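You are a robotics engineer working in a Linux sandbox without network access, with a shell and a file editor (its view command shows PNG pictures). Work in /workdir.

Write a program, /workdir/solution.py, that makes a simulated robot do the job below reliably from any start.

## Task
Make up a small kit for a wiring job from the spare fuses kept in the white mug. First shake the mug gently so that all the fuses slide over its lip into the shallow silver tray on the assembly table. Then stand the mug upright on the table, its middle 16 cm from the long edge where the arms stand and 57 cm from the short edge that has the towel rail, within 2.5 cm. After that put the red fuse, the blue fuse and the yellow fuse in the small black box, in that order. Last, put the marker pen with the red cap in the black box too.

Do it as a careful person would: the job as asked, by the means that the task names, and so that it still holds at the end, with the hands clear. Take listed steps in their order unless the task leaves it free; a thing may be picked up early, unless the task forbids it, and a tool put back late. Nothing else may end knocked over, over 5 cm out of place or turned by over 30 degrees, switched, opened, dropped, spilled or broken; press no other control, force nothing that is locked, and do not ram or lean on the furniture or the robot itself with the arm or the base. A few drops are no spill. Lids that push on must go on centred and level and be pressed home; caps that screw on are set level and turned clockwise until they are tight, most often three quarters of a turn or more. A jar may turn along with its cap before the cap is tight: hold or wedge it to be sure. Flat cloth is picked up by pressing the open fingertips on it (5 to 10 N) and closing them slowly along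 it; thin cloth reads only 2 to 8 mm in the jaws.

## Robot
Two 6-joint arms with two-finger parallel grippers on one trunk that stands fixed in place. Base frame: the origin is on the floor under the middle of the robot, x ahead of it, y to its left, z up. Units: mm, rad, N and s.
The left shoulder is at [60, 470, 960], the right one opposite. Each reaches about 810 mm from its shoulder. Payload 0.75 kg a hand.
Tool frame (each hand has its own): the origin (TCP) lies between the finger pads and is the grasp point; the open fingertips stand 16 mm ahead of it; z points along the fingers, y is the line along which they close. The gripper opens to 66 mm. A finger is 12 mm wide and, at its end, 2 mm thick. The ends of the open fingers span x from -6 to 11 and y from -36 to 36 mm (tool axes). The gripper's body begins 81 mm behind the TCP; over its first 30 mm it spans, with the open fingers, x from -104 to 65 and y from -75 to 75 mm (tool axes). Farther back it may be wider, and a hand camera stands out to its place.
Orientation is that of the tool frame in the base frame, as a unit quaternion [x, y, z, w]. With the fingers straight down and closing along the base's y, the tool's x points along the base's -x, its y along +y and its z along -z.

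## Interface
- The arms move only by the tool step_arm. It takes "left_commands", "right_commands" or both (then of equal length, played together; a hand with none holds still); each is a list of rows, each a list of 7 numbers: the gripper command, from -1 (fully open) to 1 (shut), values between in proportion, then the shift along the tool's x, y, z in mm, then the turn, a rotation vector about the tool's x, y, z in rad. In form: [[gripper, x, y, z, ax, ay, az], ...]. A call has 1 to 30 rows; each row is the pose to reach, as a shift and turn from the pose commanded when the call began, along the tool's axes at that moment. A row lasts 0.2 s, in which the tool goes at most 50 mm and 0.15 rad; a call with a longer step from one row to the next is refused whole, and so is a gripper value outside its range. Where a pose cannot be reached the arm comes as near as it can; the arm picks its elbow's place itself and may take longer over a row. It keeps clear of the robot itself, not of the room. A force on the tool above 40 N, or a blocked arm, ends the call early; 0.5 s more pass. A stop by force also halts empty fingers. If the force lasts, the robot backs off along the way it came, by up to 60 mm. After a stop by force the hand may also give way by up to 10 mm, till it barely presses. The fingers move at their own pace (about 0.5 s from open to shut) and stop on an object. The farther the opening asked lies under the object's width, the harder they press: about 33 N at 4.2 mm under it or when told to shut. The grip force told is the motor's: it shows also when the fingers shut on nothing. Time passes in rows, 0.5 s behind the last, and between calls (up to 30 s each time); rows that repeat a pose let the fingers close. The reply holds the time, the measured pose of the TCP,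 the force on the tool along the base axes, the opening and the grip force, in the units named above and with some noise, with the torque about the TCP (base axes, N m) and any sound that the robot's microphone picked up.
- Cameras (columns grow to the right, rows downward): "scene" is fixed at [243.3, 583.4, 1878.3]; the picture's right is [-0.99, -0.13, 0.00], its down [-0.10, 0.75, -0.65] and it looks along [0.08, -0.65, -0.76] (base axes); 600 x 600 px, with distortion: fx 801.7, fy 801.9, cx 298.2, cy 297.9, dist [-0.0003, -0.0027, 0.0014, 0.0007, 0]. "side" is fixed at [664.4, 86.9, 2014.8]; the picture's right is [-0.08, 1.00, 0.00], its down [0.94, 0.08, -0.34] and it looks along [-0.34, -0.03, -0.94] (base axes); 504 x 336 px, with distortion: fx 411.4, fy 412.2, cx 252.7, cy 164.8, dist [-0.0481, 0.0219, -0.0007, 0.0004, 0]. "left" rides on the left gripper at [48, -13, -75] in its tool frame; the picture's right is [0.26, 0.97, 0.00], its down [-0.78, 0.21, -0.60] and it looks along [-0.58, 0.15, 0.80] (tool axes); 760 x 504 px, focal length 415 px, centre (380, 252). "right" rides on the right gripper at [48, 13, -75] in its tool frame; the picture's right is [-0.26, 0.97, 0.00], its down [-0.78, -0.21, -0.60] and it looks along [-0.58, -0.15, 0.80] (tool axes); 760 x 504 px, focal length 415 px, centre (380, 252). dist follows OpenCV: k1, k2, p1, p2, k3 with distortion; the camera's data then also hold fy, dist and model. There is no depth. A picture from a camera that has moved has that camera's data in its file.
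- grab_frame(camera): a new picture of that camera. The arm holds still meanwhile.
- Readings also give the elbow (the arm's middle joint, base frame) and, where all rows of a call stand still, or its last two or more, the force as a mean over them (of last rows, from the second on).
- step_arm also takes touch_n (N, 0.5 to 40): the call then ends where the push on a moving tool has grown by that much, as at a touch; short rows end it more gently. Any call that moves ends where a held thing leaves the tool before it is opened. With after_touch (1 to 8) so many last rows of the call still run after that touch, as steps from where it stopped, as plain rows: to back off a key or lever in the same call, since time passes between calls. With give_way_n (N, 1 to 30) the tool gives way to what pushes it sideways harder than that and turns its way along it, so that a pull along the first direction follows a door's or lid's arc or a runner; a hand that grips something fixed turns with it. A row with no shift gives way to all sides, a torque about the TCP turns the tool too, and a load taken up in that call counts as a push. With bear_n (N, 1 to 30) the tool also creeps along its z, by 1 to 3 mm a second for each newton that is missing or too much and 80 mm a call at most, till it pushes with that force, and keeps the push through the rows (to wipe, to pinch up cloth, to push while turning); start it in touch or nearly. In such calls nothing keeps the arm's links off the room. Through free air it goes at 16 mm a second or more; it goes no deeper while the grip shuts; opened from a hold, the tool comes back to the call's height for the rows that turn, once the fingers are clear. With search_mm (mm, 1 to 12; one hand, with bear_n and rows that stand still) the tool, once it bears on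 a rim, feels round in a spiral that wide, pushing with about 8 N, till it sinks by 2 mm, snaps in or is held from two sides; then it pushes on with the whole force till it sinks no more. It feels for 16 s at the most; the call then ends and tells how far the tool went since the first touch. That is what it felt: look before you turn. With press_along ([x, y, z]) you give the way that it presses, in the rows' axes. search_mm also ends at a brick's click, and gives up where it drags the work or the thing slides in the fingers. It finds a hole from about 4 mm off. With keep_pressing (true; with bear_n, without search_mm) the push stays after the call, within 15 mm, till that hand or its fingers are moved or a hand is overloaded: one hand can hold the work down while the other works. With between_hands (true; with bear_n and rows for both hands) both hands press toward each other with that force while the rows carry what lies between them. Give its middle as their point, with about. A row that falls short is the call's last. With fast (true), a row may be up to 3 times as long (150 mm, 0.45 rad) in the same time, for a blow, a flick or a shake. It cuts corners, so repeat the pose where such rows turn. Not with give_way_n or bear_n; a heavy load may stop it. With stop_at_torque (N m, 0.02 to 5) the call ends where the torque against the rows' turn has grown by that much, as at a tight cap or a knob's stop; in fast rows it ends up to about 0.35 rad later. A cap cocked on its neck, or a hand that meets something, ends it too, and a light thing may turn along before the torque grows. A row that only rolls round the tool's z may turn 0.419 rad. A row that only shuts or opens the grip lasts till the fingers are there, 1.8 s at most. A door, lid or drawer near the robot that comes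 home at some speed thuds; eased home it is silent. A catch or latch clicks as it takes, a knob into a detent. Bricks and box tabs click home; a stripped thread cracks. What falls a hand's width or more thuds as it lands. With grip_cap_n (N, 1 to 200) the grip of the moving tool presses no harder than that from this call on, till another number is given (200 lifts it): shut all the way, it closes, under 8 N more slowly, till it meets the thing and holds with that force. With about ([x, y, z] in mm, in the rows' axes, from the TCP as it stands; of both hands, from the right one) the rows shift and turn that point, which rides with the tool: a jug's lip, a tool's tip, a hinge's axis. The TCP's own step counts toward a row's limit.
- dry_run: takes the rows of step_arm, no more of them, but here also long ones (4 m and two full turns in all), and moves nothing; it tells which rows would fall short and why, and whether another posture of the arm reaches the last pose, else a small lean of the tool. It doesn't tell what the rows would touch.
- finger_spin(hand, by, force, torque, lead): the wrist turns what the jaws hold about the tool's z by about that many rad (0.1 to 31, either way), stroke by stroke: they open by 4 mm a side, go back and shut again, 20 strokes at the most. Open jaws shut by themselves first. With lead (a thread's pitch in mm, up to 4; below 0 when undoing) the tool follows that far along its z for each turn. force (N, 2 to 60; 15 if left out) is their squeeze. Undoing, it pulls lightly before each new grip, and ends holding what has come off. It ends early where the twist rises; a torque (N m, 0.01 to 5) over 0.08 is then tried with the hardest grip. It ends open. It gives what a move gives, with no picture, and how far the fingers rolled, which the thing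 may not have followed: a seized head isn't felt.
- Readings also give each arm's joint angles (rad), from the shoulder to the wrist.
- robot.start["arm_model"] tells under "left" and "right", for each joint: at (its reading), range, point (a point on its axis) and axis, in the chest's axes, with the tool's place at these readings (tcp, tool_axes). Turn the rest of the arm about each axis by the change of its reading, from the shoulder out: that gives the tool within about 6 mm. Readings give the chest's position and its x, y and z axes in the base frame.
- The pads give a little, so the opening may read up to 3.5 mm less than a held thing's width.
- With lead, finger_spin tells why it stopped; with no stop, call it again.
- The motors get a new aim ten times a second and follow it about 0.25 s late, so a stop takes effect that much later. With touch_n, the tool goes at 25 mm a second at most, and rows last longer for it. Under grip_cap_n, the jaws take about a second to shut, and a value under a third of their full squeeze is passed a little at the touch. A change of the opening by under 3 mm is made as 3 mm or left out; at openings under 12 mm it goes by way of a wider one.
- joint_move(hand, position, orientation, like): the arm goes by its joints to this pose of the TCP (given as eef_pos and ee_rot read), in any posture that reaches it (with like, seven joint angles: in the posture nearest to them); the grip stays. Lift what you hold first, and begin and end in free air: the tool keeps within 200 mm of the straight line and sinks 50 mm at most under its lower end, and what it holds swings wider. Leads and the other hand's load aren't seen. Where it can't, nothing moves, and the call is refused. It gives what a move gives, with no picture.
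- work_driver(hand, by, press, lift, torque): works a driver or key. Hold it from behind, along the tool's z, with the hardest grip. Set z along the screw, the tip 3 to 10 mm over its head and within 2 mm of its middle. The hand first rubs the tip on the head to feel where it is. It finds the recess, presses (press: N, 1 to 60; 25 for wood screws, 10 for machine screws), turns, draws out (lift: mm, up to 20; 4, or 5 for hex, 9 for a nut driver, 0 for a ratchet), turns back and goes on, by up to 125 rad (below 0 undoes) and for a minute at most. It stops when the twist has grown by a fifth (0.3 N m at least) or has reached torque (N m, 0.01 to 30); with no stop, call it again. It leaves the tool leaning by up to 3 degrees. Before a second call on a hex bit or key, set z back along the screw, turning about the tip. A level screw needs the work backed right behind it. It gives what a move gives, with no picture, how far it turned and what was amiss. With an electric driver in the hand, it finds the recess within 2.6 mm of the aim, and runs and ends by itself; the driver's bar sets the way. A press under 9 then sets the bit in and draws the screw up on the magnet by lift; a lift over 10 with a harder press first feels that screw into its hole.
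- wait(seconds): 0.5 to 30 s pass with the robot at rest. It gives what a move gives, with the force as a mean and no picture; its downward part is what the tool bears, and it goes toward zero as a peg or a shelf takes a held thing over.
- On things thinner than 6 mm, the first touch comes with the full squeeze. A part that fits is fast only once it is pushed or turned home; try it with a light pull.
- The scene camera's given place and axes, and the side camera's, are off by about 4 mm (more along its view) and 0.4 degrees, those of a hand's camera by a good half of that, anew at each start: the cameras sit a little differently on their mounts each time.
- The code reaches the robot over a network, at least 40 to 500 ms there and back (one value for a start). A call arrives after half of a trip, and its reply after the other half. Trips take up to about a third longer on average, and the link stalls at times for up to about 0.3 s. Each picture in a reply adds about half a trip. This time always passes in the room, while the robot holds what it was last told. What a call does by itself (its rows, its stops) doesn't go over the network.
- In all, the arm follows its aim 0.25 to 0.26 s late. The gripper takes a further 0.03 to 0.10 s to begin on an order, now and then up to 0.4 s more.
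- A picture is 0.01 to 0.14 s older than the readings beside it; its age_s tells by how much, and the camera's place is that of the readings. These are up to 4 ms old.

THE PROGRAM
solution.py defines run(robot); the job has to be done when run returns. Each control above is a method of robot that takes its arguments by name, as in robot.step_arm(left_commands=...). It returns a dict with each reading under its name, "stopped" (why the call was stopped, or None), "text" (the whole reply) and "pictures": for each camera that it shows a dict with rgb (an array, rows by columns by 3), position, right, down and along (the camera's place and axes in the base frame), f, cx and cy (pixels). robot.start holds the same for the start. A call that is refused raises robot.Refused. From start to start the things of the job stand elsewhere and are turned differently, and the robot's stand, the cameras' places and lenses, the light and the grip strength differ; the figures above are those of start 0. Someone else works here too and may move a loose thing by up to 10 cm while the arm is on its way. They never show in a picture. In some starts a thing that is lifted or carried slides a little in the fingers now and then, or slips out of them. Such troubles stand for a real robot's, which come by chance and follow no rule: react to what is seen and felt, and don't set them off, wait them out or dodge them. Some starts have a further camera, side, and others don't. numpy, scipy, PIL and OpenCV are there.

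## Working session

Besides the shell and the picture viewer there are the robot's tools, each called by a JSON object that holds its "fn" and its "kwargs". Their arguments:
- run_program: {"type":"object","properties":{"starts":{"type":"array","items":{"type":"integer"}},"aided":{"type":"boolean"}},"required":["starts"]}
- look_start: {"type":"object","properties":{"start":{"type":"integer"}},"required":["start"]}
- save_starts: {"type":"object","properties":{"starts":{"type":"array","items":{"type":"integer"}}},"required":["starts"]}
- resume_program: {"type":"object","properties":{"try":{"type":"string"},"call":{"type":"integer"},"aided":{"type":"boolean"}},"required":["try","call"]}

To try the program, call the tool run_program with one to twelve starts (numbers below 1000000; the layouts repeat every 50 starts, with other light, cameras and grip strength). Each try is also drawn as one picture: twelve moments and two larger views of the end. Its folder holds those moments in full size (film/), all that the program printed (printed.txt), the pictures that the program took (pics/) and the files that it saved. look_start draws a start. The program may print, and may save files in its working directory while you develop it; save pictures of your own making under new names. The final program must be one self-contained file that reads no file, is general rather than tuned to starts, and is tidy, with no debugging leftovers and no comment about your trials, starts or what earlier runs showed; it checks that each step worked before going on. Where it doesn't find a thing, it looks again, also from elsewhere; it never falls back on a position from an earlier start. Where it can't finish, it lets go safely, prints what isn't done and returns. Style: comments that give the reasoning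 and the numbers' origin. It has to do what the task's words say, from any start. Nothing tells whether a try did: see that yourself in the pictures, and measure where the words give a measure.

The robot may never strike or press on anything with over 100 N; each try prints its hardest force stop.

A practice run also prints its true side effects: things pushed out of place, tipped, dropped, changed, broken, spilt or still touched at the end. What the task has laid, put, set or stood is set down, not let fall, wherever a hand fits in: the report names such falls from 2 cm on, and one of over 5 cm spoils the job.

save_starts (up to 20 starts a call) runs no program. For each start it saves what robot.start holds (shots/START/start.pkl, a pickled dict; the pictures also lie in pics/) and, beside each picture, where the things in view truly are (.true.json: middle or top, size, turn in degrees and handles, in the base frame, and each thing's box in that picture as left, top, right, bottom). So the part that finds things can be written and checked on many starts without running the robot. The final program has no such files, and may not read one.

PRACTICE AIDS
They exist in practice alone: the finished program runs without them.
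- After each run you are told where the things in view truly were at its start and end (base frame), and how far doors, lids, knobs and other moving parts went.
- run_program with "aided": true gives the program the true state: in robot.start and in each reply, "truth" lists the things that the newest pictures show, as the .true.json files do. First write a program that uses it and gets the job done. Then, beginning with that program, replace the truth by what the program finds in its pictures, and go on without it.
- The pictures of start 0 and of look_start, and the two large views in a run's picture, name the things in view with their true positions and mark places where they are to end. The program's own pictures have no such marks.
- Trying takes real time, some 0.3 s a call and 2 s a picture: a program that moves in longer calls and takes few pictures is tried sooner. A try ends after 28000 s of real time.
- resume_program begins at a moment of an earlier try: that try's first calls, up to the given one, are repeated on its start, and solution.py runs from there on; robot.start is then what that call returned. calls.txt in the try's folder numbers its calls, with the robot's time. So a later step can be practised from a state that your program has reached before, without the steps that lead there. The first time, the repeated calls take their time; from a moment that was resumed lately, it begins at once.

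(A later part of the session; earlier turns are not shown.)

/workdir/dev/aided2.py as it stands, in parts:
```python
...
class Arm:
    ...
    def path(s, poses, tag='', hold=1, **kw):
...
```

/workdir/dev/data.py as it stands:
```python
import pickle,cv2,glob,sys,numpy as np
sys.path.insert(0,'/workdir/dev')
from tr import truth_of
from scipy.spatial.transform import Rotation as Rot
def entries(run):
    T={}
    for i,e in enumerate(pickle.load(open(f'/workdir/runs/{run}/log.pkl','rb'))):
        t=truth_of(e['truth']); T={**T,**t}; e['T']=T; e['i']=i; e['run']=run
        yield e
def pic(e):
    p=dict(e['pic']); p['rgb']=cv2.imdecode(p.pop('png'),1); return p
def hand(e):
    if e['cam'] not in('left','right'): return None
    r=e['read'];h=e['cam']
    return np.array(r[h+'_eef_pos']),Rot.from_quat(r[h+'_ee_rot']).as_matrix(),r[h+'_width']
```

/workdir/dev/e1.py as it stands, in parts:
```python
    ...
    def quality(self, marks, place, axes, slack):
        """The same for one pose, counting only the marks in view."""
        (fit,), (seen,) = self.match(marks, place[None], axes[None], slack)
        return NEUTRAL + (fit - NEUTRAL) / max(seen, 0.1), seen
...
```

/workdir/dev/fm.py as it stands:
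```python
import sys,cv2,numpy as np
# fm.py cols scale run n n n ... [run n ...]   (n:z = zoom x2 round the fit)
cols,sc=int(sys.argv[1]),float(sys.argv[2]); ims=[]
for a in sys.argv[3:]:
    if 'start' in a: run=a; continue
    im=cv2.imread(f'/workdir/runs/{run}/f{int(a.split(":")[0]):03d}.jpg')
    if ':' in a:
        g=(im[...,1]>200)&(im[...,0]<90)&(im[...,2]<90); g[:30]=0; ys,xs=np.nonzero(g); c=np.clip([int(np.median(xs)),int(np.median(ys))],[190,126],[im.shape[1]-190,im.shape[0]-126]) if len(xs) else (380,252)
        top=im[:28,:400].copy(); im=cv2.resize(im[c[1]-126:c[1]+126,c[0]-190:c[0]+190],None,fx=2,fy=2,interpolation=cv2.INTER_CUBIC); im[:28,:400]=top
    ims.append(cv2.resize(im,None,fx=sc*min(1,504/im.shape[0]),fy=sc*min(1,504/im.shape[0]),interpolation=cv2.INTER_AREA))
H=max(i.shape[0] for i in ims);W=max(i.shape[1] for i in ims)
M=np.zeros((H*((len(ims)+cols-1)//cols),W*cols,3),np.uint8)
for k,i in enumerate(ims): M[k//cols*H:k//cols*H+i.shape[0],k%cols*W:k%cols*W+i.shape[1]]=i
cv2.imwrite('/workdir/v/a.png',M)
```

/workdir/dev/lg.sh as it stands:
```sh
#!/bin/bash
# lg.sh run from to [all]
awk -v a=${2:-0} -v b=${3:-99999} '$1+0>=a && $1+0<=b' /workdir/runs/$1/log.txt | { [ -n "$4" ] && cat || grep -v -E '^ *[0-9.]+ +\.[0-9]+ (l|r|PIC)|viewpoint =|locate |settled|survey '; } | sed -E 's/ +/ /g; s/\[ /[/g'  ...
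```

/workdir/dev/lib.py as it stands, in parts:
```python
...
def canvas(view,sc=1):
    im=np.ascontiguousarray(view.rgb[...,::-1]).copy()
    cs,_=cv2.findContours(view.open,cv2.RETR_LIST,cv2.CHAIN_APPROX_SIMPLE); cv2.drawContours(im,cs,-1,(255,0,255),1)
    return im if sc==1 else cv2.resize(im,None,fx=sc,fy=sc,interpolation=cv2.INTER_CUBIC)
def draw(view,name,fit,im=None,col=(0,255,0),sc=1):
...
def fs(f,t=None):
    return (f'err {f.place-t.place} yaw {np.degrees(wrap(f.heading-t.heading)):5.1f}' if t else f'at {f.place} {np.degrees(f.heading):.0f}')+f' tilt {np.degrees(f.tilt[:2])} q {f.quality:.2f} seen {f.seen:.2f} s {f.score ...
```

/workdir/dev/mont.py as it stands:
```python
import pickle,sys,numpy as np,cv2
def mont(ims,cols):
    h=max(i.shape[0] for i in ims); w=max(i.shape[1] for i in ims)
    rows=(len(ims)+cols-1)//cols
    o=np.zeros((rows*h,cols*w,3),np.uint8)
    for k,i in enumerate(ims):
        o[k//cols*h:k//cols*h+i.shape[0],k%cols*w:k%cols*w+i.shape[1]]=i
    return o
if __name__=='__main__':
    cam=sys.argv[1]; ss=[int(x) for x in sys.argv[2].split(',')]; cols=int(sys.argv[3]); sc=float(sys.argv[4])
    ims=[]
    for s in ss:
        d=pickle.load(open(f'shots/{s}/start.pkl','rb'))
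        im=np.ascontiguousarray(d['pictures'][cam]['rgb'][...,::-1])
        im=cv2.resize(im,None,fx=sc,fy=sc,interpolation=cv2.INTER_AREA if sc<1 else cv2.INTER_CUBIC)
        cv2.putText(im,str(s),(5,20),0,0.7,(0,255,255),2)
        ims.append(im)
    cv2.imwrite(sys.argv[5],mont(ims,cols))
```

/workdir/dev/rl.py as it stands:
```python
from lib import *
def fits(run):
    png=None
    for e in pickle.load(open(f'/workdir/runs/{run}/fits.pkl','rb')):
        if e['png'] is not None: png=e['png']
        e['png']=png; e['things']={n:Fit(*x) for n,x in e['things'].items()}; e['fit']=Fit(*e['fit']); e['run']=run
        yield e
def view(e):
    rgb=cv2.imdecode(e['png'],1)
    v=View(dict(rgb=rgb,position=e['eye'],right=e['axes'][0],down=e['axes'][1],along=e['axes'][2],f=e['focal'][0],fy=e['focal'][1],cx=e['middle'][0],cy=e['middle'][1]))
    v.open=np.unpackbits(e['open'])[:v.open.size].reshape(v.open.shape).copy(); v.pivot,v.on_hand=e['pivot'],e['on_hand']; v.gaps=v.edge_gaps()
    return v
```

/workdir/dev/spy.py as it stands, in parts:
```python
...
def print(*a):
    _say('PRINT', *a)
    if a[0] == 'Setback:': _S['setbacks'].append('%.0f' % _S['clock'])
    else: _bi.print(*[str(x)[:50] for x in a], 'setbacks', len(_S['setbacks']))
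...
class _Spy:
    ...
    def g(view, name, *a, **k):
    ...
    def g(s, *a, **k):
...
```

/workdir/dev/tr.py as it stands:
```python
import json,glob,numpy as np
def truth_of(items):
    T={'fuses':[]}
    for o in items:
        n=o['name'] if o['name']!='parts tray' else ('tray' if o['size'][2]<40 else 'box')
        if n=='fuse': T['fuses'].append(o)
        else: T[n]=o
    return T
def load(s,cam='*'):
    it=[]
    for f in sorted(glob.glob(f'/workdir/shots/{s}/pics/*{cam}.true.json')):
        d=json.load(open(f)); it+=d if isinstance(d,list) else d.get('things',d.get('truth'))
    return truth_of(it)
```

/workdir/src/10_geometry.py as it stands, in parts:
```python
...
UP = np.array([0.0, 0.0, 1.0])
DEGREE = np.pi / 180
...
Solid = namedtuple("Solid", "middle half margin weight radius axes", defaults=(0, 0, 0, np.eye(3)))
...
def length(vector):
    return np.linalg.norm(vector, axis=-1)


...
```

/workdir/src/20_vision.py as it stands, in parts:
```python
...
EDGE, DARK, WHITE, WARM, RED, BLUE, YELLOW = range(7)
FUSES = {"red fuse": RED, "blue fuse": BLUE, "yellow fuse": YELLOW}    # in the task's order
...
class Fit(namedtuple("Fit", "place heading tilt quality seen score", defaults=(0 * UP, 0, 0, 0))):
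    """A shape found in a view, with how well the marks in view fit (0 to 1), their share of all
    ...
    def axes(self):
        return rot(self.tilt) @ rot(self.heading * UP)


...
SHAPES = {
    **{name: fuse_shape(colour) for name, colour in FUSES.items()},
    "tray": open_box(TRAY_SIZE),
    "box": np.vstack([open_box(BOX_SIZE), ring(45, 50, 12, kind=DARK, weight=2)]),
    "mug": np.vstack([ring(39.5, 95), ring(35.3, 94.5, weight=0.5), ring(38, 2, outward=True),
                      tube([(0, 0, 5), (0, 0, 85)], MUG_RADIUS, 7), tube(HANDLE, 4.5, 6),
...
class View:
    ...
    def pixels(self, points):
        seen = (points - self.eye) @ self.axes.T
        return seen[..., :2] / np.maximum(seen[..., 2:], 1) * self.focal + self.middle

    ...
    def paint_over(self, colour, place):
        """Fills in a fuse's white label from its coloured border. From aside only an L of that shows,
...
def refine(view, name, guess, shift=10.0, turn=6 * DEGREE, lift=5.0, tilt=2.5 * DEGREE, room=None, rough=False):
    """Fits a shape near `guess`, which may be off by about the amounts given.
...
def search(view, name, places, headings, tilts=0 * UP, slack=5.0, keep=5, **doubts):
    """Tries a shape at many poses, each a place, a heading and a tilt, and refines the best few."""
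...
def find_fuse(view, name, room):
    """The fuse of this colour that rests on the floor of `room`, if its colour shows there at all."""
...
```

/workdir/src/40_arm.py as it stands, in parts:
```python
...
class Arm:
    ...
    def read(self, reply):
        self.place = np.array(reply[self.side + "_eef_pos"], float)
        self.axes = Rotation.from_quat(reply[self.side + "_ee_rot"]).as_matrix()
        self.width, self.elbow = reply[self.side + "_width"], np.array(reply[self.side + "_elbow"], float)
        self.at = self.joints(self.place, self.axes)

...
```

```bash
cd /workdir/dev; export OMP_NUM_THREADS=1 OPENBLAS_NUM_THREADS=1; cat > t_graze.py <<'E'
from rl import *
ims=[]
for e in fits('018_start34'):
    if e['n'] in (37,38,44,45):
        v=view(e); g=Fit(*e['args'][0]); v.paint_over(RED,g.place)
        f=e['fit']; g2=g._replace(tilt=0*UP)
        f2=refine(v,'red fuse',g2,9,6*DEGREE,5,0.5*DEGREE)
        print(e['n'],g.place,np.degrees(g.tilt),'|',f.place,np.degrees(f.tilt),f.quality,'|',f2.place,np.degrees(f2.tilt),f2.quality,f2.score, 'elev',np.degrees(np.arcsin((v.eye-f2.place)[2]/length(v.eye-f2.place))))
        for ff in (f,f2):
            m=SHAPES['red fuse']
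            print('   ',[ '%.2f'%v.quality(m[s],ff.place,ff.axes,0.5)[0] for s in ((m[:,10]==0)&(m[:,9]>0),(m[:,10]==0)&(m[:,9]==0),m[:,10]>0,m[:,10]<0)])
        c=v.pixels(f2.place[None])[0].astype(int); x0=np.clip(c[0]-70,0,620); y0=np.clip(c[1]-55,0,400)
        a=draw(v,'red fuse',f,sc=3); a=draw(v,'red fuse',f2,im=a,col=(255,255,0),sc=3)
        col=cv2.resize((v.colours[RED]*255).astype(np.uint8),None,fx=3,fy=3)
        ims+=[a[y0*3:y0*3+330,x0*3:x0*3+420],cv2.cvtColor(col,cv2.COLOR_GRAY2BGR)[y0*3:y0*3+330,x0*3:x0*3+420]]
cv2.imwrite('/workdir/v/a.png',np.vstack([np.hstack(ims[0::2]),np.hstack(ims[1::2])]))
E
python t_graze.py
```

```text
37 [593.5 -15.8 925. ] [-1.5  2.5  0. ] | [589.2 -13.1 931.8] [-10.6  22.8   0. ] 0.8945472570499113 | [580.8 -16.5 933.4] [-0.   0.1  0. ] 0.9012662793544289 0.7212437821963795 elev 37.904623439252184
    ['0.93', '0.58', '1.00', '0.88']
    ['0.88', '0.83', '1.00', '0.83']
38 [589.2 -13.1 931.8] [-10.6  22.8   0. ] | [591.3 -13.9 934.6] [-10.7  22.7   0. ] 0.888642209488091 | [586.3 -16.2 933.4] [-0.5  0.2  0. ] 0.9381872210633171 0.9280004722396036 elev 34.02723656835606
    ['0.97', '0.60', '1.00', '0.81']
    ['0.86', '0.86', '1.00', '0.99']
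44 [590.8 -20.  929.9] [-0.8  5.3  0. ] | [567.7 -17.6 938.2] [-8.4 14.3  0. ] 0.9255949238862285 | [590.  -13.6 922.5] [-0.3  0.1  0. ] 0.8522368509348204 0.7681725744321055 elev 31.477347462715002
    ['0.88', '0.64', '1.00', '0.99']
    ['0.91', '0.81', '1.00', '0.63']
45 [567.7 -17.6 938.2] [-8.4 14.3  0. ] | [570.7 -15.5 937.2] [-8.5 14.   0. ] 0.8840836345052009 | [572.1 -16.7 935.5] [-0.1 -0.   0. ] 0.844273952844142 0.8341910623264275 elev 28.6298557666283
    ['0.87', '0.56', '1.00', '0.91']
    ['0.82', '0.61', '0.81', '1.00']
```

View /workdir/v/a.png

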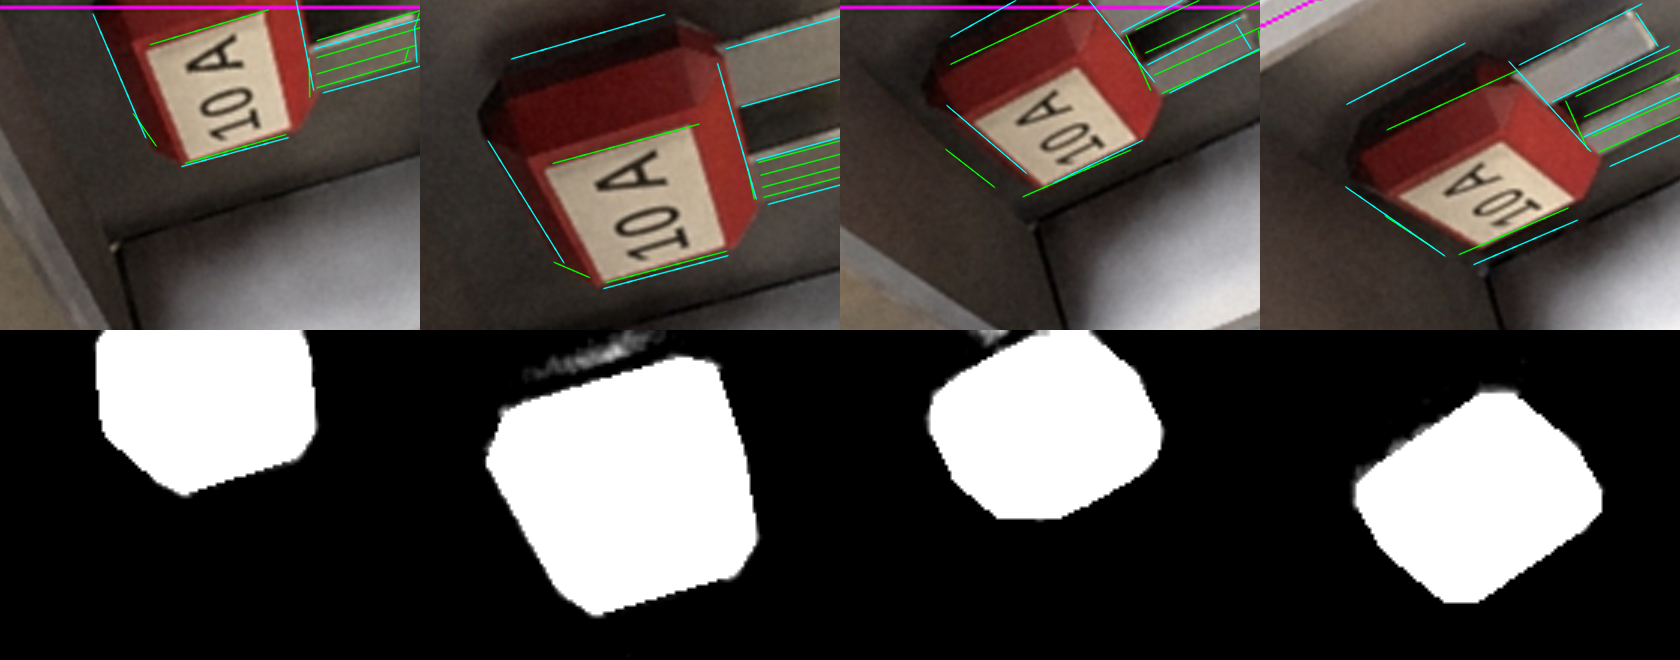

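```bash
cd /workdir/dev; export OMP_NUM_THREADS=1 OPENBLAS_NUM_THREADS=1; cat > t_draw.py <<'E'
import re,glob,sys,numpy as np
np.set_printoptions(precision=0,suppress=True)
for d in sorted(sum((glob.glob('/workdir/runs/%s*/log.txt'%p) for p in sys.argv[1:]),[])):
    L=open(d).read().split('\n'); last=None; pend=None
    for l in L:
        if 'TRUE fuses' in l:
            cur=eval(l.split('TRUE fuses')[1])
            if pend and last:
                o=min(last,key=lambda o:np.linalg.norm(np.subtract(o[0][:2],pend['at'][:2])))
                if len(cur)==len(last):
                    n=cur[last.index(o)]
                    print(d.split('/')[-2][:11].ljust(11),pend['t'],pend['arm'][0],'p',pend['p'],'shift',pend['s'],'moved',np.subtract(n[0],o[0]),'tilt',o[2],'->',n[2],'z',o[0][2]-924,pend.get('err',''),'short',pend.get('short'),pend.get('sb',''))
                    pend=None
            last=cur
        m=re.search(r'draw_out (\w+) .* at \[(.*?)\] h \S+ p (\S+) .*\[(.*?)\]',l)
        if m: pend=dict(t=l.split()[0],arm=m[1],at=np.array(m[2].split(),float),p=m[3],s=np.array(m[4].split(),float)[:2])
        elif pend:
            m=re.search(r'refine.*ERR \[(.*?)\]',l)
            if m: pend['err']=np.array(m[1].split(),float)
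            m=re.search(r'press = (\S+)',l)
            if m and 'short' not in pend: pend['short']=m[1]
            if 'Setback' in l: pend['sb']=l.split('Setback:')[1][:30]
E
python t_draw.py 017 018
```

```text
017_start17 267.3 r p 40 shift [-24.  18.] moved [0. 0. 0.] tilt 19 -> 19 z 11.0 [16. -6. -3.] short None  the red fuse isn't where it w
017_start17 304.1 r p 40 shift [-26.  15.] moved [0. 0. 0.] tilt 19 -> 19 z 11.0 [ 21.  -4. -13.] short None  the red fuse isn't where it w
017_start17 336.7 r p 40 shift [-24.  18.] moved [0. 0. 0.] tilt 19 -> 19 z 11.0 [38. -5.  7.] short None  the red fuse isn't where it w
017_start17 375.9 r p 40 shift [-25.  17.] moved [0. 0. 0.] tilt 19 -> 19 z 11.0 [17. -4. -5.] short None  the red fuse isn't where it w
017_start17 409.1 r p 40 shift [-26.  16.] moved [0. 0. 0.] tilt 19 -> 19 z 11.0 [ 38.  -2. -10.] short None  the red fuse isn't where it w
017_start17 492.7 r p 50 shift [-25.  16.] moved [0. 0. 0.] tilt 17 -> 17 z 10.0 [ 16.  -2. -12.] short None  the red fuse isn't where it w
017_start17 619.2 r p 70 shift [30. -1.] moved [19. -1.  0.] tilt 0 -> 0 z 4.0 [-116.    5.  -19.] short 8.7 
017_start34 807.6 l p 50 shift [  6. -29.] moved [  4. -20.   0.] tilt 0 -> 0 z 4.0 [ 9. -2. -6.] short 12.3 
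017_start7  304.0 r p 50 shift [-26. -14.] moved [0. 0. 0.] tilt 0 -> 0 z 4.0 [26.  2. -7.] short None  the yellow fuse isn't where i
017_start7  371.0 r p 50 shift [-26. -15.] moved [0. 0. 0.] tilt 0 -> 0 z 4.0 [20. 19. -7.] short None  the yellow fuse isn't where i
017_start7  401.7 r p 50 shift [-26. -14.] moved [0. 0. 0.] tilt 0 -> 0 z 4.0 [14. 22. -7.] short None  the yellow fuse isn't where i
017_start8  274.9 r p 60 shift [ 21. -22.] moved [0. 0. 0.] tilt 180 -> 180 z 4.0 [-3. 23. 15.] short None  the blue fuse isn't where it 
017_start8  364.0 r p 50 shift [ 19. -23.] moved [0. 0. 0.] tilt 180 -> 180 z 4.0 [-2.  5. -1.] short None  the blue fuse isn't where it 
017_start8  403.5 r p 50 shift [ 19. -23.] moved [0. 0. 0.] tilt 180 -> 180 z 4.0 [-1.  4. -4.] short None  the blue fuse isn't where it 
017_start8  437.2 r p 50 shift [ 20. -23.] moved [1. 3. 0.] tilt 180 -> 180 z 4.0 [-2.  6. -2.] short 18.2 
017_start8  710.9 r p 50 shift [ 20. -23.] moved [0. 0. 0.] tilt 180 -> 180 z 4.0 [ 8. 32.  8.] short None  the blue fuse isn't where it 
017_start8  743.2 r p 50 shift [ 19. -24.] moved [0. 0. 0.] tilt 180 -> 180 z 4.0 [ 6. 27.  5.] short None  the blue fuse isn't where it 
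018_start1  325.9 r p 60 shift [ -1. -30.] moved [  0. -23.   0.] tilt 180 -> 180 z 4.0 [ 1. -4. -4.] short 9.9 
018_start10 311.2 r p 55 shift [-29.  -8.] moved [-30.  -8.   0.] tilt 16 -> 18 z 9.0 [ 1.  1. -0.] short 10.4 
018_start10 520.7 r p 50 shift [ 15. -26.] moved [ 15. -18.   0.] tilt 180 -> 180 z 4.0 [ 2.  6. -3.] short 12.6 
018_start17 158.4 r p 65 shift [30.  4.] moved [  7.   2. -10.] tilt 59 -> 0 z 14.0 [ 0.  1. -5.] short 13.9  the right arm can't reach tha
018_start17 221.3 r p 65 shift [30.  4.] moved [6. 2. 0.] tilt 0 -> 0 z 4.0 [ 4.  2. -7.] short 13.2  the right arm can't reach tha
018_start17 282.8 r p 65 shift [30.  3.] moved [4. 2. 0.] tilt 0 -> 0 z 4.0 [ 2.  1. -6.] short 12.3  the right arm can't reach tha
018_start17 621.4 r p 55 shift [ 9. 29.] moved [1. 0. 0.] tilt 90 -> 90 z 16.0 [-6. -1.  6.] short 15.6 
018_start19 132.2 r p 65 shift [ 22. -21.] moved [16. -9.  0.] tilt 180 -> 180 z 4.0 [ 1.  6. -4.] short 10.9 
018_start19 357.3 r p 70 shift [25. 16.] moved [16. 30.  0.] tilt 121 -> 126 z 14.0 [ 8.  9. -7.] short 0.6 
018_start19 405.2 r p 55 shift [27. 13.] moved [-3. 13.  1.] tilt 126 -> 116 z 14.0 [-3.  6. -8.] short 0.0 
018_start19 546.9 r p 60 shift [ 26. -14.] moved [-1.  0.  0.] tilt 90 -> 90 z 14.0 [ 2. 12.  0.] short 17.9  the fingertips didn't get dow
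018_start19 594.0 r p 55 shift [ 28. -11.] moved [10. -3.  0.] tilt 90 -> 90 z 14.0 [ 6. 16. -4.] short 13.7 
018_start19 646.8 r p 60 shift [ 25. -16.] moved [0. 0. 0.] tilt 90 -> 90 z 14.0 [ 0.  9. -0.] short 23.8  the fingertips didn't get dow
018_start19 733.9 r p 40 shift [  6. -29.] moved [-5. -9.  1.] tilt 57 -> 63 z 14.0 [-5.  5. -7.] short 2.6 
018_start19 784.4 r p 50 shift [  7. -29.] moved [ 1. -8. -1.] tilt 63 -> 90 z 15.0 [-1.  7. -2.] short 0.1 
018_start28 297.3 r p 55 shift [-24.  17.] moved [-13.  11.  -5.] tilt 161 -> 180 z 9.0 [ 4. -3.  0.] short 8.5 
018_start28 588.9 r p 65 shift [23. 19.] moved [ 0. -1.  0.] tilt 180 -> 180 z 4.0 [ -5. -12.  11.] short 2.9 
018_start34 159.1 r p 45 shift [-8. 29.] moved [ 16.   5. -10.] tilt 90 -> 0 z 14.0 [-14.  13.   8.] short -0.3 
018_start34 212.0 r p 45 shift [-16.  25.] moved [ 1. -4.  0.] tilt 0 -> 0 z 4.0 [-4. 16.  6.] short 8.4 
018_start34 271.0 r p 40 shift [-14.  26.] moved [-4.  3.  0.] tilt 0 -> 0 z 4.0 [-25.  18.   9.] short 4.4 
018_start34 332.1 r p 45 shift [-15.  26.] moved [0. 0. 0.] tilt 0 -> 0 z 4.0 [-11.  14.   6.] short 9.9 
018_start34 385.9 r p 45 shift [-15.  26.] moved [ 0. -1.  0.] tilt 0 -> 0 z 4.0 [-10.  13.   7.] short 10.1 
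018_start34 443.4 r p 45 shift [-16.  26.] moved [1. 0. 0.] tilt 0 -> 0 z 4.0 [-10.  15.   7.] short 9.0 
018_start34 606.0 r p 45 shift [-16.  26.] moved [ 0. -1.  0.] tilt 0 -> 0 z 4.0 [-13.  15.   6.] short 8.8 
018_start38 226.3 r p 50 shift [-16.  26.] moved [-13.  15.   0.] tilt 90 -> 90 z 14.0 [17.  5. -2.] short 11.4 
018_start47 132.1 r p 70 shift [ 9. 29.] moved [0. 3. 0.] tilt 90 -> 90 z 16.0 [ 0. -2. 11.] short 16.1  the fingertips didn't get dow
```

```bash
cd /workdir; W=170 dev/lg.sh 018_start19 250 700 | grep -v -E "fuses_in|box_up|steer |fuse None|search box|recover|fetch_fuse|(grasp|fingertip) = Plan\([0-9]{2,}|find_fuse red|find_fuse yellow" | cut -c1-150 | head -70
```

```text
 260.9 TRUE fuses [([491.0, -325.0, 928.0], -179.0, 180), ([445.0, -92.0, 938.0], -92.0, 90), ([512.0, -14.0, 938.0], 88.0, 90)]
 260.9 TRUE fuses [([491.0, -325.0, 928.0], -179.0, 180), ([445.0, -92.0, 938.0], -92.0, 90), ([512.0, -14.0, 938.0], 88.0, 90)]
 270.0 #45 search tray [485.2 -62.8 917. ] h 82 tilt [-1.2 -1.8] q 0.89 seen 0.68 ERR [5.2 2.2 -3. ] yaw 1.1 ttilt 0 0.4s
 270.0 #46 find_fuse blue fuse [445.8 -93.5 938.2] h -6 tilt [59.2 45.6] q 0.94 seen 1.00 ERR [3.5 2. 4.4] yaw -4.5 ttilt 90 1.1s
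 270.0 TRUE fuses [([491.0, -325.0, 928.0], -179.0, 180), ([445.0, -92.0, 938.0], -92.0, 90), ([512.0, -14.0, 938.0], 88.0, 90)]
 270.0 grasp = Plan(8.8 at [451.4 -91.1 946.5] h 24 p 80 open 24) 
 270.0 fingertip = Plan(0.2 at [447.7 -91.7 959.5] h 44 p 75 open 0) 
 270.0 take right blue fuse Plan(8.8 at [451.4 -91.1 946.5] h 24 p 80 open 24)
 280.4 #48 refine blue fuse [448.5 -92.4 937.6] h -22 tilt [54.6 51. ] q 0.97 seen 1.00 ERR [7.1 3.8 2. ] yaw -19.9 ttilt 90 0.6s
 283.8 #49 refine blue fuse [449. -92.7 937.7] h -22 tilt [49.5 46.8] q 0.93 seen 0.91 ERR [7.3 3.7 1.9] yaw -20.5 ttilt 90 0.4s
 291.9 press = 24.7 | off [-1.4 6.2 24.9]
 291.9 PRINT Setback: a finger landed beside the blue fuse on something else
 303.3 TRUE fuses [([491.0, -325.0, 928.0], -179.0, 180), ([444.0, -86.0, 938.0], -46.0, 121), ([512.0, -14.0, 938.0], 117.0, 90)]
 309.1 #52 search tray [479.6 -61. 914.8] h 81 tilt [-2.9 -3.3] q 0.90 seen 0.83 ERR [-1.4 4. -5.2] yaw 0.4 ttilt 0 0.6s
 309.1 #53 find_fuse blue fuse [439.4 -82.1 929.6] h 284 tilt [6.3 -50. ] q 0.95 seen 1.00 ERR [-0.9 5. -3.8] yaw -30.3 ttilt 121 1.9s
 309.1 TRUE fuses [([491.0, -325.0, 928.0], -179.0, 180), ([444.0, -86.0, 938.0], -46.0, 121), ([512.0, -14.0, 938.0], 117.0, 90)]
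 309.1 grasp = Plan(4.6 at [439.2 -82.1 936.5] h -183 p 80 open 45) 
 309.1 fingertip = Plan(0.5 at [439.4 -81. 951. ] h -269 p 70 open 0) 
 309.1 take right blue fuse Plan(4.6 at [439.2 -82.1 936.5] h -183 p 80 open 45)
 323.8 #55 refine blue fuse [440.7 -83. 932.2] h 314 tilt [-30.7 -27.5] q 0.87 seen 1.00 ERR [1.1 7.2 -5.9] yaw -0.1 ttilt 121 0.5s
 327.9 #56 refine blue fuse [438.9 -83.8 932.6] h 321 tilt [-34.3 -17.1] q 0.87 seen 1.00 ERR [-1.2 6.5 -6.9] yaw 7.4 ttilt 121 0.5s
 337.8 press = 27.4 | off [3.2 0.4 28.8]
 337.8 PRINT Setback: a finger landed beside the blue fuse on something else
 352.4 TRUE fuses [([491.0, -325.0, 928.0], -179.0, 180), ([445.0, -85.0, 938.0], -46.0, 121), ([513.0, -13.0, 938.0], 119.0, 90)]
 357.3 #59 search tray [482.6 -59.5 918.9] h 82 tilt [-1.9 -2.9] q 0.90 seen 0.68 ERR [1.6 5.5 -1.1] yaw 0.7 ttilt 0 0.4s
 357.3 #60 find_fuse blue fuse [444.2 -83.9 938. ] h 315 tilt [36.6 42.2] q 0.88 seen 1.00 ERR [3.3 5.4 -0.3] yaw 0.9 ttilt 121 1.6s
 357.3 TRUE fuses [([491.0, -325.0, 928.0], -179.0, 180), ([445.0, -85.0, 938.0], -46.0, 121), ([513.0, -13.0, 938.0], 119.0, 90)]
 357.3 grasp = Plan(9.7 at [453.8 -88.2 946.7] h -237 p 50 open 40) 
 357.3 fingertip = Plan(0.5 at [445.1 -83.4 959.5] h 30 p 70 open 0) 
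 357.3 draw_out right blue fuse Plan(0.5 at [445.1 -83.4 959.5] h 30 p 70 open 0) [25.3 16.1 0. ]
 367.8 #62 refine blue fuse [446.6 -81.8 932.4] h 313 tilt [40.7 40.5] q 0.95 seen 1.00 ERR [5.9 7.3 -5.7] yaw -1.0 ttilt 121 0.6s
 371.1 #63 refine blue fuse [448.9 -79.8 930.7] h 314 tilt [39.9 40.9] q 0.93 seen 1.00 ERR [8.1 9.4 -7.4] yaw 0.5 ttilt 121 0.4s
 385.1 press = 0.6 | off [0.8 -1.3 0.6]
 400.0 MOVED tray [481.0, -65.0, 935.0] 81.0 -> [497.0, -43.0, 935.0] 80.0 0
 400.0 TRUE fuses [([491.0, -325.0, 928.0], -179.0, 180), ([461.0, -55.0, 938.0], -37.0, 126), ([529.0, 8.0, 938.0], 112.0, 90)]
 405.2 #66 search tray [498. -37.1 914.4] h 81 tilt [-1.7 -3.9] q 0.91 seen 0.69 ERR [1. 5.9 -5.6] yaw 1.0 ttilt 0 0.3s
 405.2 #67 find_fuse blue fuse [458. -56.2 935.5] h 331 tilt [32.8 49.4] q 0.94 seen 0.98 ERR [0.1 3.9 -2. ] yaw 8.3 ttilt 126 1.1s
 405.2 TRUE fuses [([491.0, -325.0, 928.0], -179.0, 180), ([461.0, -55.0, 938.0], -37.0, 126), ([529.0, 8.0, 938.0], 112.0, 90)]
 405.2 fingertip = Plan(1.1 at [458. -59.6 956.6] h -269 p 55 open 0) 
 405.2 draw_out right blue fuse Plan(1.1 at [458. -59.6 956.6] h -269 p 55 open 0) [27.1 12.9 0. ]
 416.7 #69 refine blue fuse [452.8 -57.2 929.2] h 323 tilt [31.2 46.5] q 0.81 seen 0.68 ERR [-4.7 2.7 -9.1] yaw -0.1 ttilt 126 0.5s
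 419.9 #70 refine blue fuse [454.3 -53.9 930.2] h 323 tilt [29.3 44.5] q 0.96 seen 0.93 ERR [-3.2 6. -8.1] yaw 0.4 ttilt 126 0.3s
 431.4 press = 0.0 | off [0.1 -1.5 0. ]
 446.7 MOVED tray [497.0, -43.0, 935.0] 80.0 -> [496.0, -35.0, 935.0] 78.0 0
 446.7 TRUE fuses [([491.0, -325.0, 928.0], -179.0, 180), ([458.0, -42.0, 939.0], -32.0, 116), ([529.0, 15.0, 938.0], 145.0, 90)]
 452.7 #73 search tray [496.2 -28.2 912.7] h 79 tilt [-2.3 -4.2] q 0.88 seen 0.76 ERR [0.2 6.8 -7.3] yaw 1.4 ttilt 0 0.5s
 452.7 #74 find_fuse blue fuse [456.1 -38.4 932.7] h 341 tilt [29.5 59.5] q 0.92 seen 1.00 ERR [0.5 9.1 -5.6] yaw 13.0 ttilt 116 1.7s
 452.7 TRUE fuses [([491.0, -325.0, 928.0], -179.0, 180), ([458.0, -42.0, 939.0], -32.0, 116), ([529.0, 15.0, 938.0], 145.0, 90)]
 452.7 grasp = Plan(4.0 at [456. -33.7 941.1] h -189 p 67 open 48) 
 452.7 fingertip = Plan(1.1 at [456.7 -37.4 954.1] h 62 p 70 open 0) 
 452.7 take right blue fuse Plan(4.0 at [456. -33.7 941.1] h -189 p 67 open 48)
 467.9 #76 refine blue fuse [454.9 -39.1 938.7] h 332 tilt [33.3 58.2] q 0.95 seen 1.00 ERR [-0.1 8.1 -0.1] yaw 3.5 ttilt 116 0.3s
 470.8 #77 refine blue fuse [455.1 -39.5 940.4] h 332 tilt [33.6 58. ] q 0.97 seen 1.00 ERR [-0. 7.8 1.6] yaw 3.8 ttilt 116 0.3s
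 481.6 press = 11.4 | off [0.8 1.4 11.9]
 481.6 PRINT Setback: a finger landed beside the blue fuse on something else
 494.9 TRUE fuses [([491.0, -325.0, 928.0], -179.0, 180), ([458.0, -41.0, 939.0], -32.0, 116), ([529.0, 15.0, 938.0], 173.0, 90)]
 500.0 #80 search tray [497.6 -30.5 915.3] h 79 tilt [-2.4 -2.9] q 0.90 seen 0.81 ERR [1.6 4.5 -4.7] yaw 0.9 ttilt 0 0.5s
 500.0 #81 find_fuse blue fuse [455.9 -41.5 936.7] h 45 tilt [-3.4 51.5] q 0.91 seen 0.95 ERR [-4.8 3.9 0.8] yaw -13.2 ttilt 116 1.9s
 500.0 TRUE fuses [([491.0, -325.0, 928.0], -179.0, 180), ([458.0, -41.0, 939.0], -32.0, 116), ([529.0, 15.0, 938.0], 173.0, 90)]
 500.0 grasp = Plan(3.5 at [455.7 -43.2 948. ] h 40 p 52 open 48) 
 500.0 fingertip = Plan(1.5 at [456.1 -46.4 957.4] h -268 p 50 open 0) 
 500.0 take right blue fuse Plan(3.5 at [455.7 -43.2 948. ] h 40 p 52 open 48)
 513.6 #83 refine blue fuse [451.9 -40.5 935.9] h 41 tilt [-4.8 62.6] q 0.89 seen 0.86 ERR [-8.1 5.1 0.1] yaw -16.9 ttilt 116 0.4s
 516.7 #84 refine blue fuse [450.9 -37.6 936.8] h 41 tilt [-1.4 61.2] q 0.89 seen 0.61 ERR [-9.1 8. 1.2] yaw -17.0 ttilt 116 0.4s
 525.5 press = 1.7 | off [1.4 -0. 1.9]
 529.3 PRINT Setback: the right arm was stopped: stopped in row 6 (right hand): the held thing left the tool; the commanded pose is now the measured o
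 541.3 MOVED tray [496.0, -35.0, 935.0] 78.0 -> [503.0, -39.0, 935.0] 77.0 0
 541.3 TRUE fuses [([491.0, -325.0, 928.0], -179.0, 180), ([476.0, -28.0, 938.0], -90.0, 90), ([538.0, 11.0, 938.0], 90.0, 90)]
 546.9 #87 search tray [504.1 -32.9 913.7] h 77 tilt [-2.2 -3.3] q 0.88 seen 0.69 ERR [1.1 6.1 -6.3] yaw 0.3 ttilt 0 0.5s
 546.9 #88 find_fuse blue fuse [474.9 -17.3 935.3] h 239 tilt [-61.2 11.4] q 0.89 seen 1.00 ERR [4.3 8.7 -0.8] yaw -31.1 ttilt 90 1.6s
```

```bash
cd /workdir; python dev/fm.py 3 0.8 018_start19 46:z 48:z 49:z 53:z 56:z 63:z
```

```text
(no output)
```

View /workdir/v/a.png

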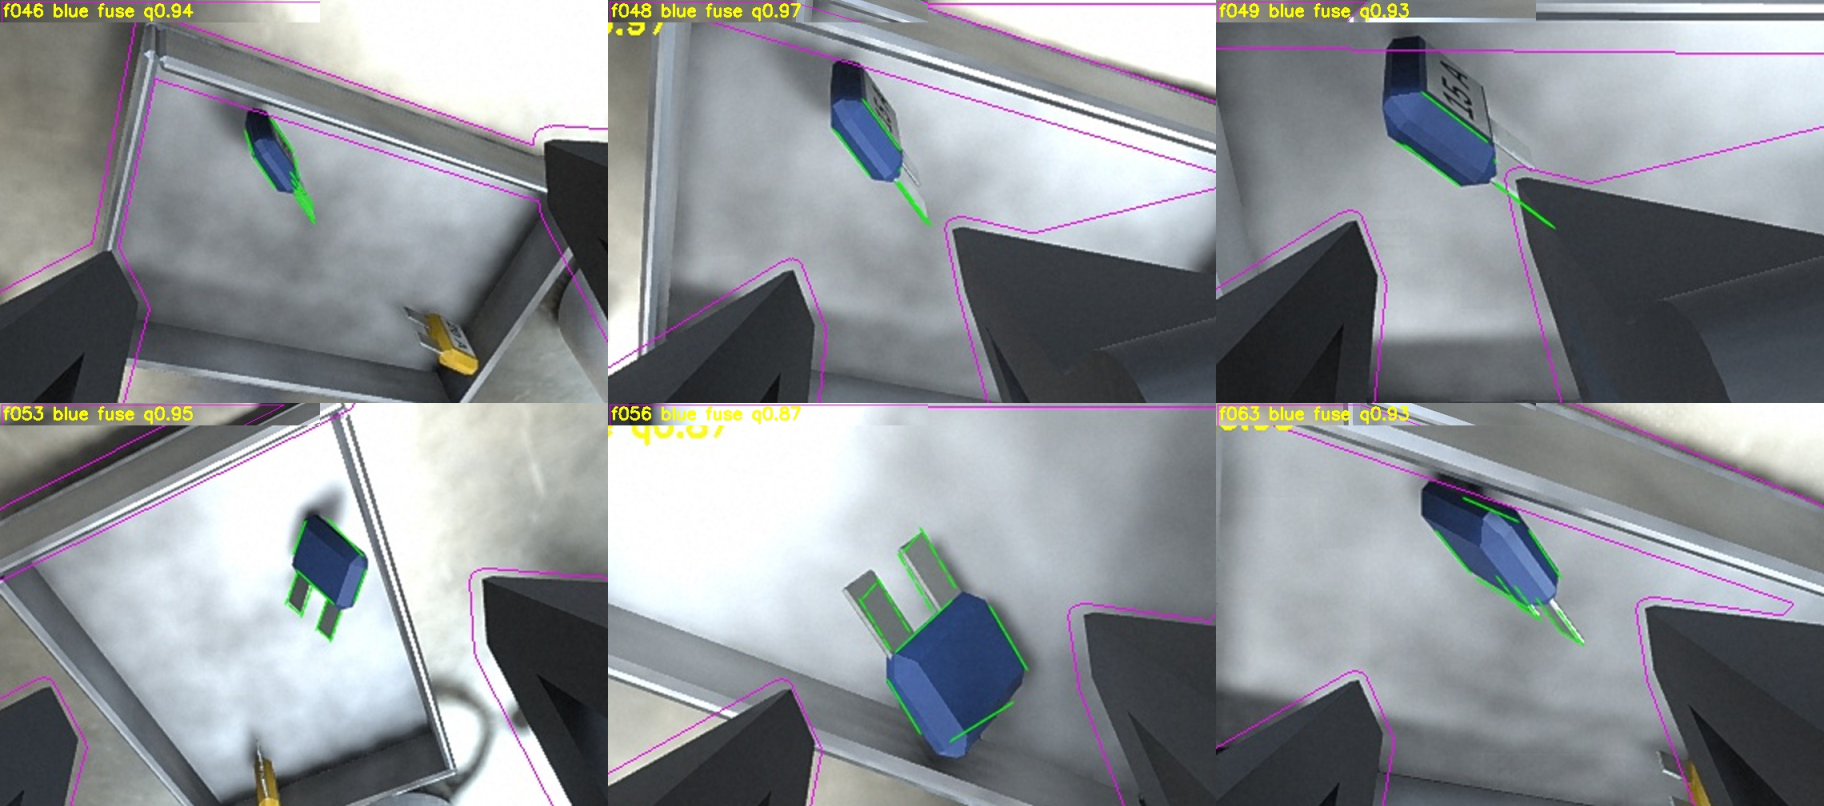

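```bash
cd /workdir/dev; export OMP_NUM_THREADS=1 OPENBLAS_NUM_THREADS=1; cp -r ../src ../src_bak3; cat > mk_fuses.py <<'E'
# chains of views of one fuse: a find_fuse view and the close views that follow it
from rl import *
import os
chains=[]
for d in sorted(sum((glob.glob('/workdir/runs/%s*/fits.pkl'%p) for p in sys.argv[1:]),[])):
    if os.path.getsize(d)<100: continue
    run=d.split('/')[-2]; last={}; off=0*UP; mine=[]
    for e in fits(run):
        if e['name'] in ('tray','box') and e['f']=='search' and e['on_hand']:
            o=e['T'][e['name']]; off=e['fit'].place-(np.array(o['centre'])-[0,0,o['size'][2]/2])
        if e['name'] not in FUSES or not e['T'].get('fuses'): continue
        if e['f']=='find_fuse':
            if e['fit'].quality<0.7: last.pop(e['name'],None); continue
            c=e['fit'].place-off
            ds=[length(o['centre']-c) for o in e['T']['fuses']]; o=e['T']['fuses'][np.argmin(ds)]
            if min(ds)>16: last.pop(e['name'],None); continue
            ch=dict(run=run,name=e['name'],true=o,off=off,views=[e],inbox=length(o['centre']-np.array(e['T']['box']['centre']))<80); last[e['name']]=ch; mine.append(ch)
        elif e['name'] in last and len(last[e['name']]['views'])<3: last[e['name']]['views'].append(e)
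    seen={}
    for ch in sorted(mine,key=lambda c:-len(c['views'])):
        key=(ch['name'],tuple(np.array(ch['true']['centre'])//5),ch['true']['tilt']//10)
        flat_=min(ch['true']['tilt'],180-ch['true']['tilt'])<5
        seen[key]=seen.get(key,0)+1
        if seen[key]<=(2 if not flat_ or len(ch['views'])>1 else 0 if ch['inbox'] else 1): chains.append(ch)
for ch in chains:
    for e in ch['views']: e['fit']=tuple(e['fit']); e['things']={n:tuple(x) for n,x in e['things'].items()}
pickle.dump(chains,open('/workdir/dev/fuses.pkl','wb'))
t=np.array([min(c['true']['tilt'],180-c['true']['tilt']) for c in chains]); n=np.array([len(c['views']) for c in chains])
for a,b in((0,5),(5,35),(35,85),(85,91)): s=(t>=a)&(t<b); print(a,b,s.sum(),(n[s]>1).sum())
E
python mk_fuses.py 017 018; ls -la fuses.pkl; python - <<'E'
import pickle
c=pickle.load(open('/workdir/dev/fuses.pkl','rb'))
print(c[0]['true']); e=c[0]['views'][0]; print(e['args'],e['kw'])
for ch in c:
    if len(ch['views'])>1: e=ch['views'][1]; print(e['args'][1:],e['kw']); break
print([ (x['true']['size'],x['true']['tilt'],x['true']['yaw']) for x in c if 30<x['true']['tilt']<150][:12])
E
```

```text
Traceback (most recent call last):
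  File "/workdir/dev/mk_fuses.py", line 8, in <module>
    for e in fits(run):
             ~~~~^^^^^
  File "/workdir/dev/rl.py", line 4, in fits
    for e in pickle.load(open(f'/workdir/runs/{run}/fits.pkl','rb')):
             ~~~~~~~~~~~^^^^^^^^^^^^^^^^^^^^^^^^^^^^^^^^^^^^^^^^^^^^
EOFError: Ran out of input
ls: cannot access 'fuses.pkl': No such file or directory
Traceback (most recent call last):
  File "<stdin>", line 2, in <module>
FileNotFoundError: [Errno 2] No such file or directory: '/workdir/dev/fuses.pkl'
```

```bash
cd /workdir/dev; export OMP_NUM_THREADS=1 OPENBLAS_NUM_THREADS=1; ls -la ../runs/01[678]*/fits.pkl | awk '{print $5,$9}' | tr '\n' ' '; python - <<'E'
s=open('rl.py').read()
s=s.replace("    for e in pickle.load(open(f'/workdir/runs/{run}/fits.pkl','rb')):","    try: L=pickle.load(open(f'/workdir/runs/{run}/fits.pkl','rb'))\n    except Exception: L=[]\n    for e in L:")
open('rl.py','w').write(s)
E
python mk_fuses.py 017 018; ls -la fuses.pkl; python - <<'E'
import pickle,sys
sys.path.insert(0,'/workdir/dev')
c=pickle.load(open('/workdir/dev/fuses.pkl','rb'))
print(c[0]['true']); e=c[0]['views'][0]; print(e['args'],e['kw'])
for ch in c:
    if len(ch['views'])>1: e=ch['views'][1]; print(e['args'][1:],e['kw']); break
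print([ (x['true']['size'],x['true']['tilt'],x['true']['yaw']) for x in c if 30<x['true']['tilt']<150][:12])
E
```

```text
5958344 ../runs/017_start0/fits.pkl 8169689 ../runs/017_start1/fits.pkl 6524169 ../runs/017_start17/fits.pkl 6940331 ../runs/017_start34/fits.pkl 6730503 ../runs/017_start4/fits.pkl 6881644 ../runs/017_start5/fits.pkl 7006145 ../runs/017_start7/fits.pkl 6556465 ../runs/017_start8/fits.pkl 24690744 ../runs/018_start0/fits.pkl 36541322 ../runs/018_start1/fits.pkl 38930123 ../runs/018_start10/fits.pkl 42863190 ../runs/018_start17/fits.pkl 47473257 ../runs/018_start19/fits.pkl 25345592 ../runs/018_start2/fits.pkl 25226645 ../runs/018_start20/fits.pkl 42714375 ../runs/018_start28/fits.pkl 39246719 ../runs/018_start34/fits.pkl 48293325 ../runs/018_start38/fits.pkl 46479776 ../runs/018_start47/fits.pkl 26923875 ../runs/018_start8/fits.pkl 0 5 50 35
5 35 24 6
35 85 15 8
85 91 49 17
-rw-r--r-- 1 agent agent 137948291 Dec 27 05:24 fuses.pkl
{'name': 'fuse', 'centre': [553.0, -84.0, 928.0], 'size': [29.0, 32.0, 8.0], 'yaw': 83.0, 'tilt': 180, 'foot_top_z': [924.0, 932.0]}
[(array([ 521.06458411, -101.11507025,  971.04790562]), array([76.5, 51.5, 50. ]), 0, 0, 0, array([[ 0.07675541, -0.99704995,  0.        ],
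       [ 0.99704995,  0.07675541,  0.        ],
       [ 0.        ,  0.        ,  1.        ]]))] {}
[9, 0.10471975511965978] {'lift': 5, 'tilt': 0.08726646259971647}
[([29.0, 32.0, 8.0], 59, -178.0), ([29.0, 32.0, 8.0], 90, -92.0), ([29.0, 32.0, 8.0], 90, -87.0), ([29.0, 32.0, 8.0], 90, -86.0), ([29.0, 32.0, 8.0], 59, -178.0), ([29.0, 32.0, 8.0], 90, -86.0), ([29.0, 32.0, 8.0], 90, -87.0), ([29.0, 32.0, 8.0], 90, -86.0), ([29.0, 32.0, 8.0], 90, -87.0), ([29.0, 32.0, 8.0], 90, -92.0), ([29.0, 32.0, 8.0], 90, -100.0), ([29.0, 32.0, 8.0], 90, -100.0)]
```

```bash
cd /workdir/dev; export OMP_NUM_THREADS=1 OPENBLAS_NUM_THREADS=1; cat > t_fuse3.py <<'E'
from rl import *
from multiprocessing import Pool
import lib
for a in sys.argv[1:]:
    if '=' in a: exec(a,lib.__dict__)
C=pickle.load(open('/workdir/dev/fuses.pkl','rb'))
def tilt(f): return np.degrees(np.arccos(abs(f.axes[2,2])))
def one(i):
    ch=C[i]; e=ch['views'][0]; name=ch['name']; v=view(e); t0=time.process_time()
    f=lib.find_fuse(v,name,Solid(*e['args'][0])); o=ch['true']; tt=min(o['tilt'],180-o['tilt'])
    if f is None: return None
    out=[tt,tilt(f)-tt,length(f.place+6*f.axes[:,1]-ch['off']-o['centre']),f.quality,time.process_time()-t0]; fs=[tuple(f)]
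    for e,doubt in zip(ch['views'][1:],(1,0.4)):
        v=view(e)
        if hasattr(v,'paint_over'): v.paint_over(FUSES[name],f.place)
        f=lib.refine(v,name,f,9*doubt,6*DEGREE*doubt,lift=1+4*doubt,tilt=5*DEGREE*doubt); fs.append(tuple(f))
    out+=[tilt(f)-tt,length(f.place+6*f.axes[:,1]-ch['off']-o['centre']),f.quality] if len(fs)>1 else [np.nan]*3
    return out,fs
if __name__=='__main__':
    with Pool(2) as p: R=p.map(one,range(len(C)),chunksize=4)
    pickle.dump(R,open('/workdir/dev/fuses_out.pkl','wb'))
    idx=np.array([i for i,r in enumerate(R) if r]); A=np.array([r[0] for r in R if r]); print('none',len(C)-len(A),'time %.1f'%A[:,4].mean())
    for a,b in((0,5),(5,35),(35,85),(85,91)):
        s=(A[:,0]>=a)&(A[:,0]<b); B=A[s]; D=B[~np.isnan(B[:,5])]
        print('%2d-%2d n%3d | tilt>10: %2d med %.1f | pos>6: %2d med %.1f | q min %.2f med %.2f || close n%2d tilt>10: %2d med %.1f pos>12: %2d med %.1f q min %.2f'%(a,b,len(B),(abs(B[:,1])>10).sum(),np.median(abs(B[:,1])),(B[:,2]>6).sum(),np.median(B[:,2]),B[:,3].min(),np.median(B[:,3]),len(D),(abs(D[:,5])>10).sum(),np.median(abs(D[:,5])),(D[:,6]>12).sum(),np.median(D[:,6]),D[:,7].min()))
    print('bad',idx[(abs(A[:,1])>12)|(A[:,2]>8)].tolist(),'close',idx[(abs(A[:,5])>12)|(A[:,6]>14)].tolist())
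E
time python t_fuse3.py
```

```text
none 0 time 1.3
 0- 5 n 50 | tilt>10: 12 med 3.6 | pos>6: 12 med 3.2 | q min 0.76 med 0.94 || close n35 tilt>10:  6 med 3.2 pos>12:  4 med 7.1 q min 0.74
 5-35 n 24 | tilt>10: 11 med 8.6 | pos>6:  3 med 3.7 | q min 0.80 med 0.91 || close n 6 tilt>10:  0 med 4.3 pos>12:  0 med 7.4 q min 0.77
35-85 n 15 | tilt>10:  5 med 3.3 | pos>6:  5 med 4.8 | q min 0.86 med 0.93 || close n 8 tilt>10:  1 med 1.9 pos>12:  1 med 7.0 q min 0.87
85-91 n 49 | tilt>10: 19 med 6.5 | pos>6: 16 med 4.1 | q min 0.71 med 0.91 || close n17 tilt>10:  9 med 12.5 pos>12:  8 med 10.8 q min 0.68
bad [4, 5, 10, 18, 19, 20, 21, 26, 29, 36, 37, 41, 46, 47, 48, 49, 53, 55, 57, 58, 65, 73, 83, 84, 89, 91, 93, 94, 102, 106, 107, 108, 109, 112, 114, 118, 119, 122, 123, 124, 129, 133, 135] close [5, 24, 26, 29, 30, 41, 42, 46, 47, 48, 49, 83, 84, 96, 97, 101, 112, 114, 124]
real	2m50.568s
user	5m30.299s
sys	0m4.719s
```

```bash
cd /workdir/dev; export OMP_NUM_THREADS=1 OPENBLAS_NUM_THREADS=1; cat > t_fuse_show.py <<'E'
from rl import *
C=pickle.load(open('/workdir/dev/fuses.pkl','rb')); R=pickle.load(open('/workdir/dev/fuses_out.pkl','rb'))
ims=[]
for a in sys.argv[1:]:
    i,k=(int(x) for x in (a.split(':')+['0'])[:2]); ch=C[i]; v=view(ch['views'][k]); f=Fit(*R[i][1][k]); name=ch['name']
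    c=v.pixels((f.place+4*f.axes[:,1])[None])[0]; r=int(30*415/length(f.place-v.eye)); sc=max(2,round(110/r))
    im=draw(v,name,f,sc=sc); raw=canvas(v,sc)
    crop=lambda m:cv2.resize(cv2.getRectSubPix(m,(2*r*sc,2*r*sc),tuple(float(x) for x in c*sc)),(220,220))
    g=lambda m:np.clip(255*(m/255.)**0.7,0,255).astype(np.uint8)
    t=np.vstack([g(crop(raw)),g(crop(im))]); o=ch['true']
    cv2.putText(t,'%s T%d f%d q%.2f'%(a,o['tilt'],np.degrees(np.arccos(abs(f.axes[2,2]))),f.quality),(2,14),0,0.5,(0,255,255),1); ims.append(t)
while len(ims)%8: ims.append(0*ims[0])
cv2.imwrite('/workdir/v/a.png',np.vstack([np.hstack(ims[i:i+8]) for i in range(0,len(ims),8)]))
E
python - <<'E'
import pickle,numpy as np
R=pickle.load(open('fuses_out.pkl','rb'))
print([ (i,round(r[0][0]),round(r[0][1]),round(r[0][2])) for i,r in enumerate(R) if r[0][0]<35 and (abs(r[0][1])>10 or r[0][2]>7)])
E
python t_fuse_show.py $(python -c "
import pickle
R=pickle.load(open('fuses_out.pkl','rb'))
print(*[i for i,r in enumerate(R) if r[0][0]<5 and (abs(r[0][1])>10 or r[0][2]>7)][:16])")
```

```text
[(4, 0, 18, 7), (5, 0, 14, 4), (10, 0, 26, 6), (13, 0, 10, 2), (18, 0, 12, 3), (19, 0, 17, 4), (20, 18, -15, 3), (21, 18, -14, 2), (22, 17, -11, 4), (72, 16, 11, 5), (73, 13, 60, 16), (80, 18, 11, 3), (83, 0, 58, 16), (84, 0, 57, 18), (89, 15, -2, 9), (91, 0, 38, 13), (93, 15, -13, 4), (94, 15, -14, 4), (103, 0, 10, 3), (108, 0, 16, 8), (118, 16, -15, 3), (119, 16, -12, 3), (133, 0, 2, 10), (135, 0, 14, 5), (137, 23, 11, 1)]
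```

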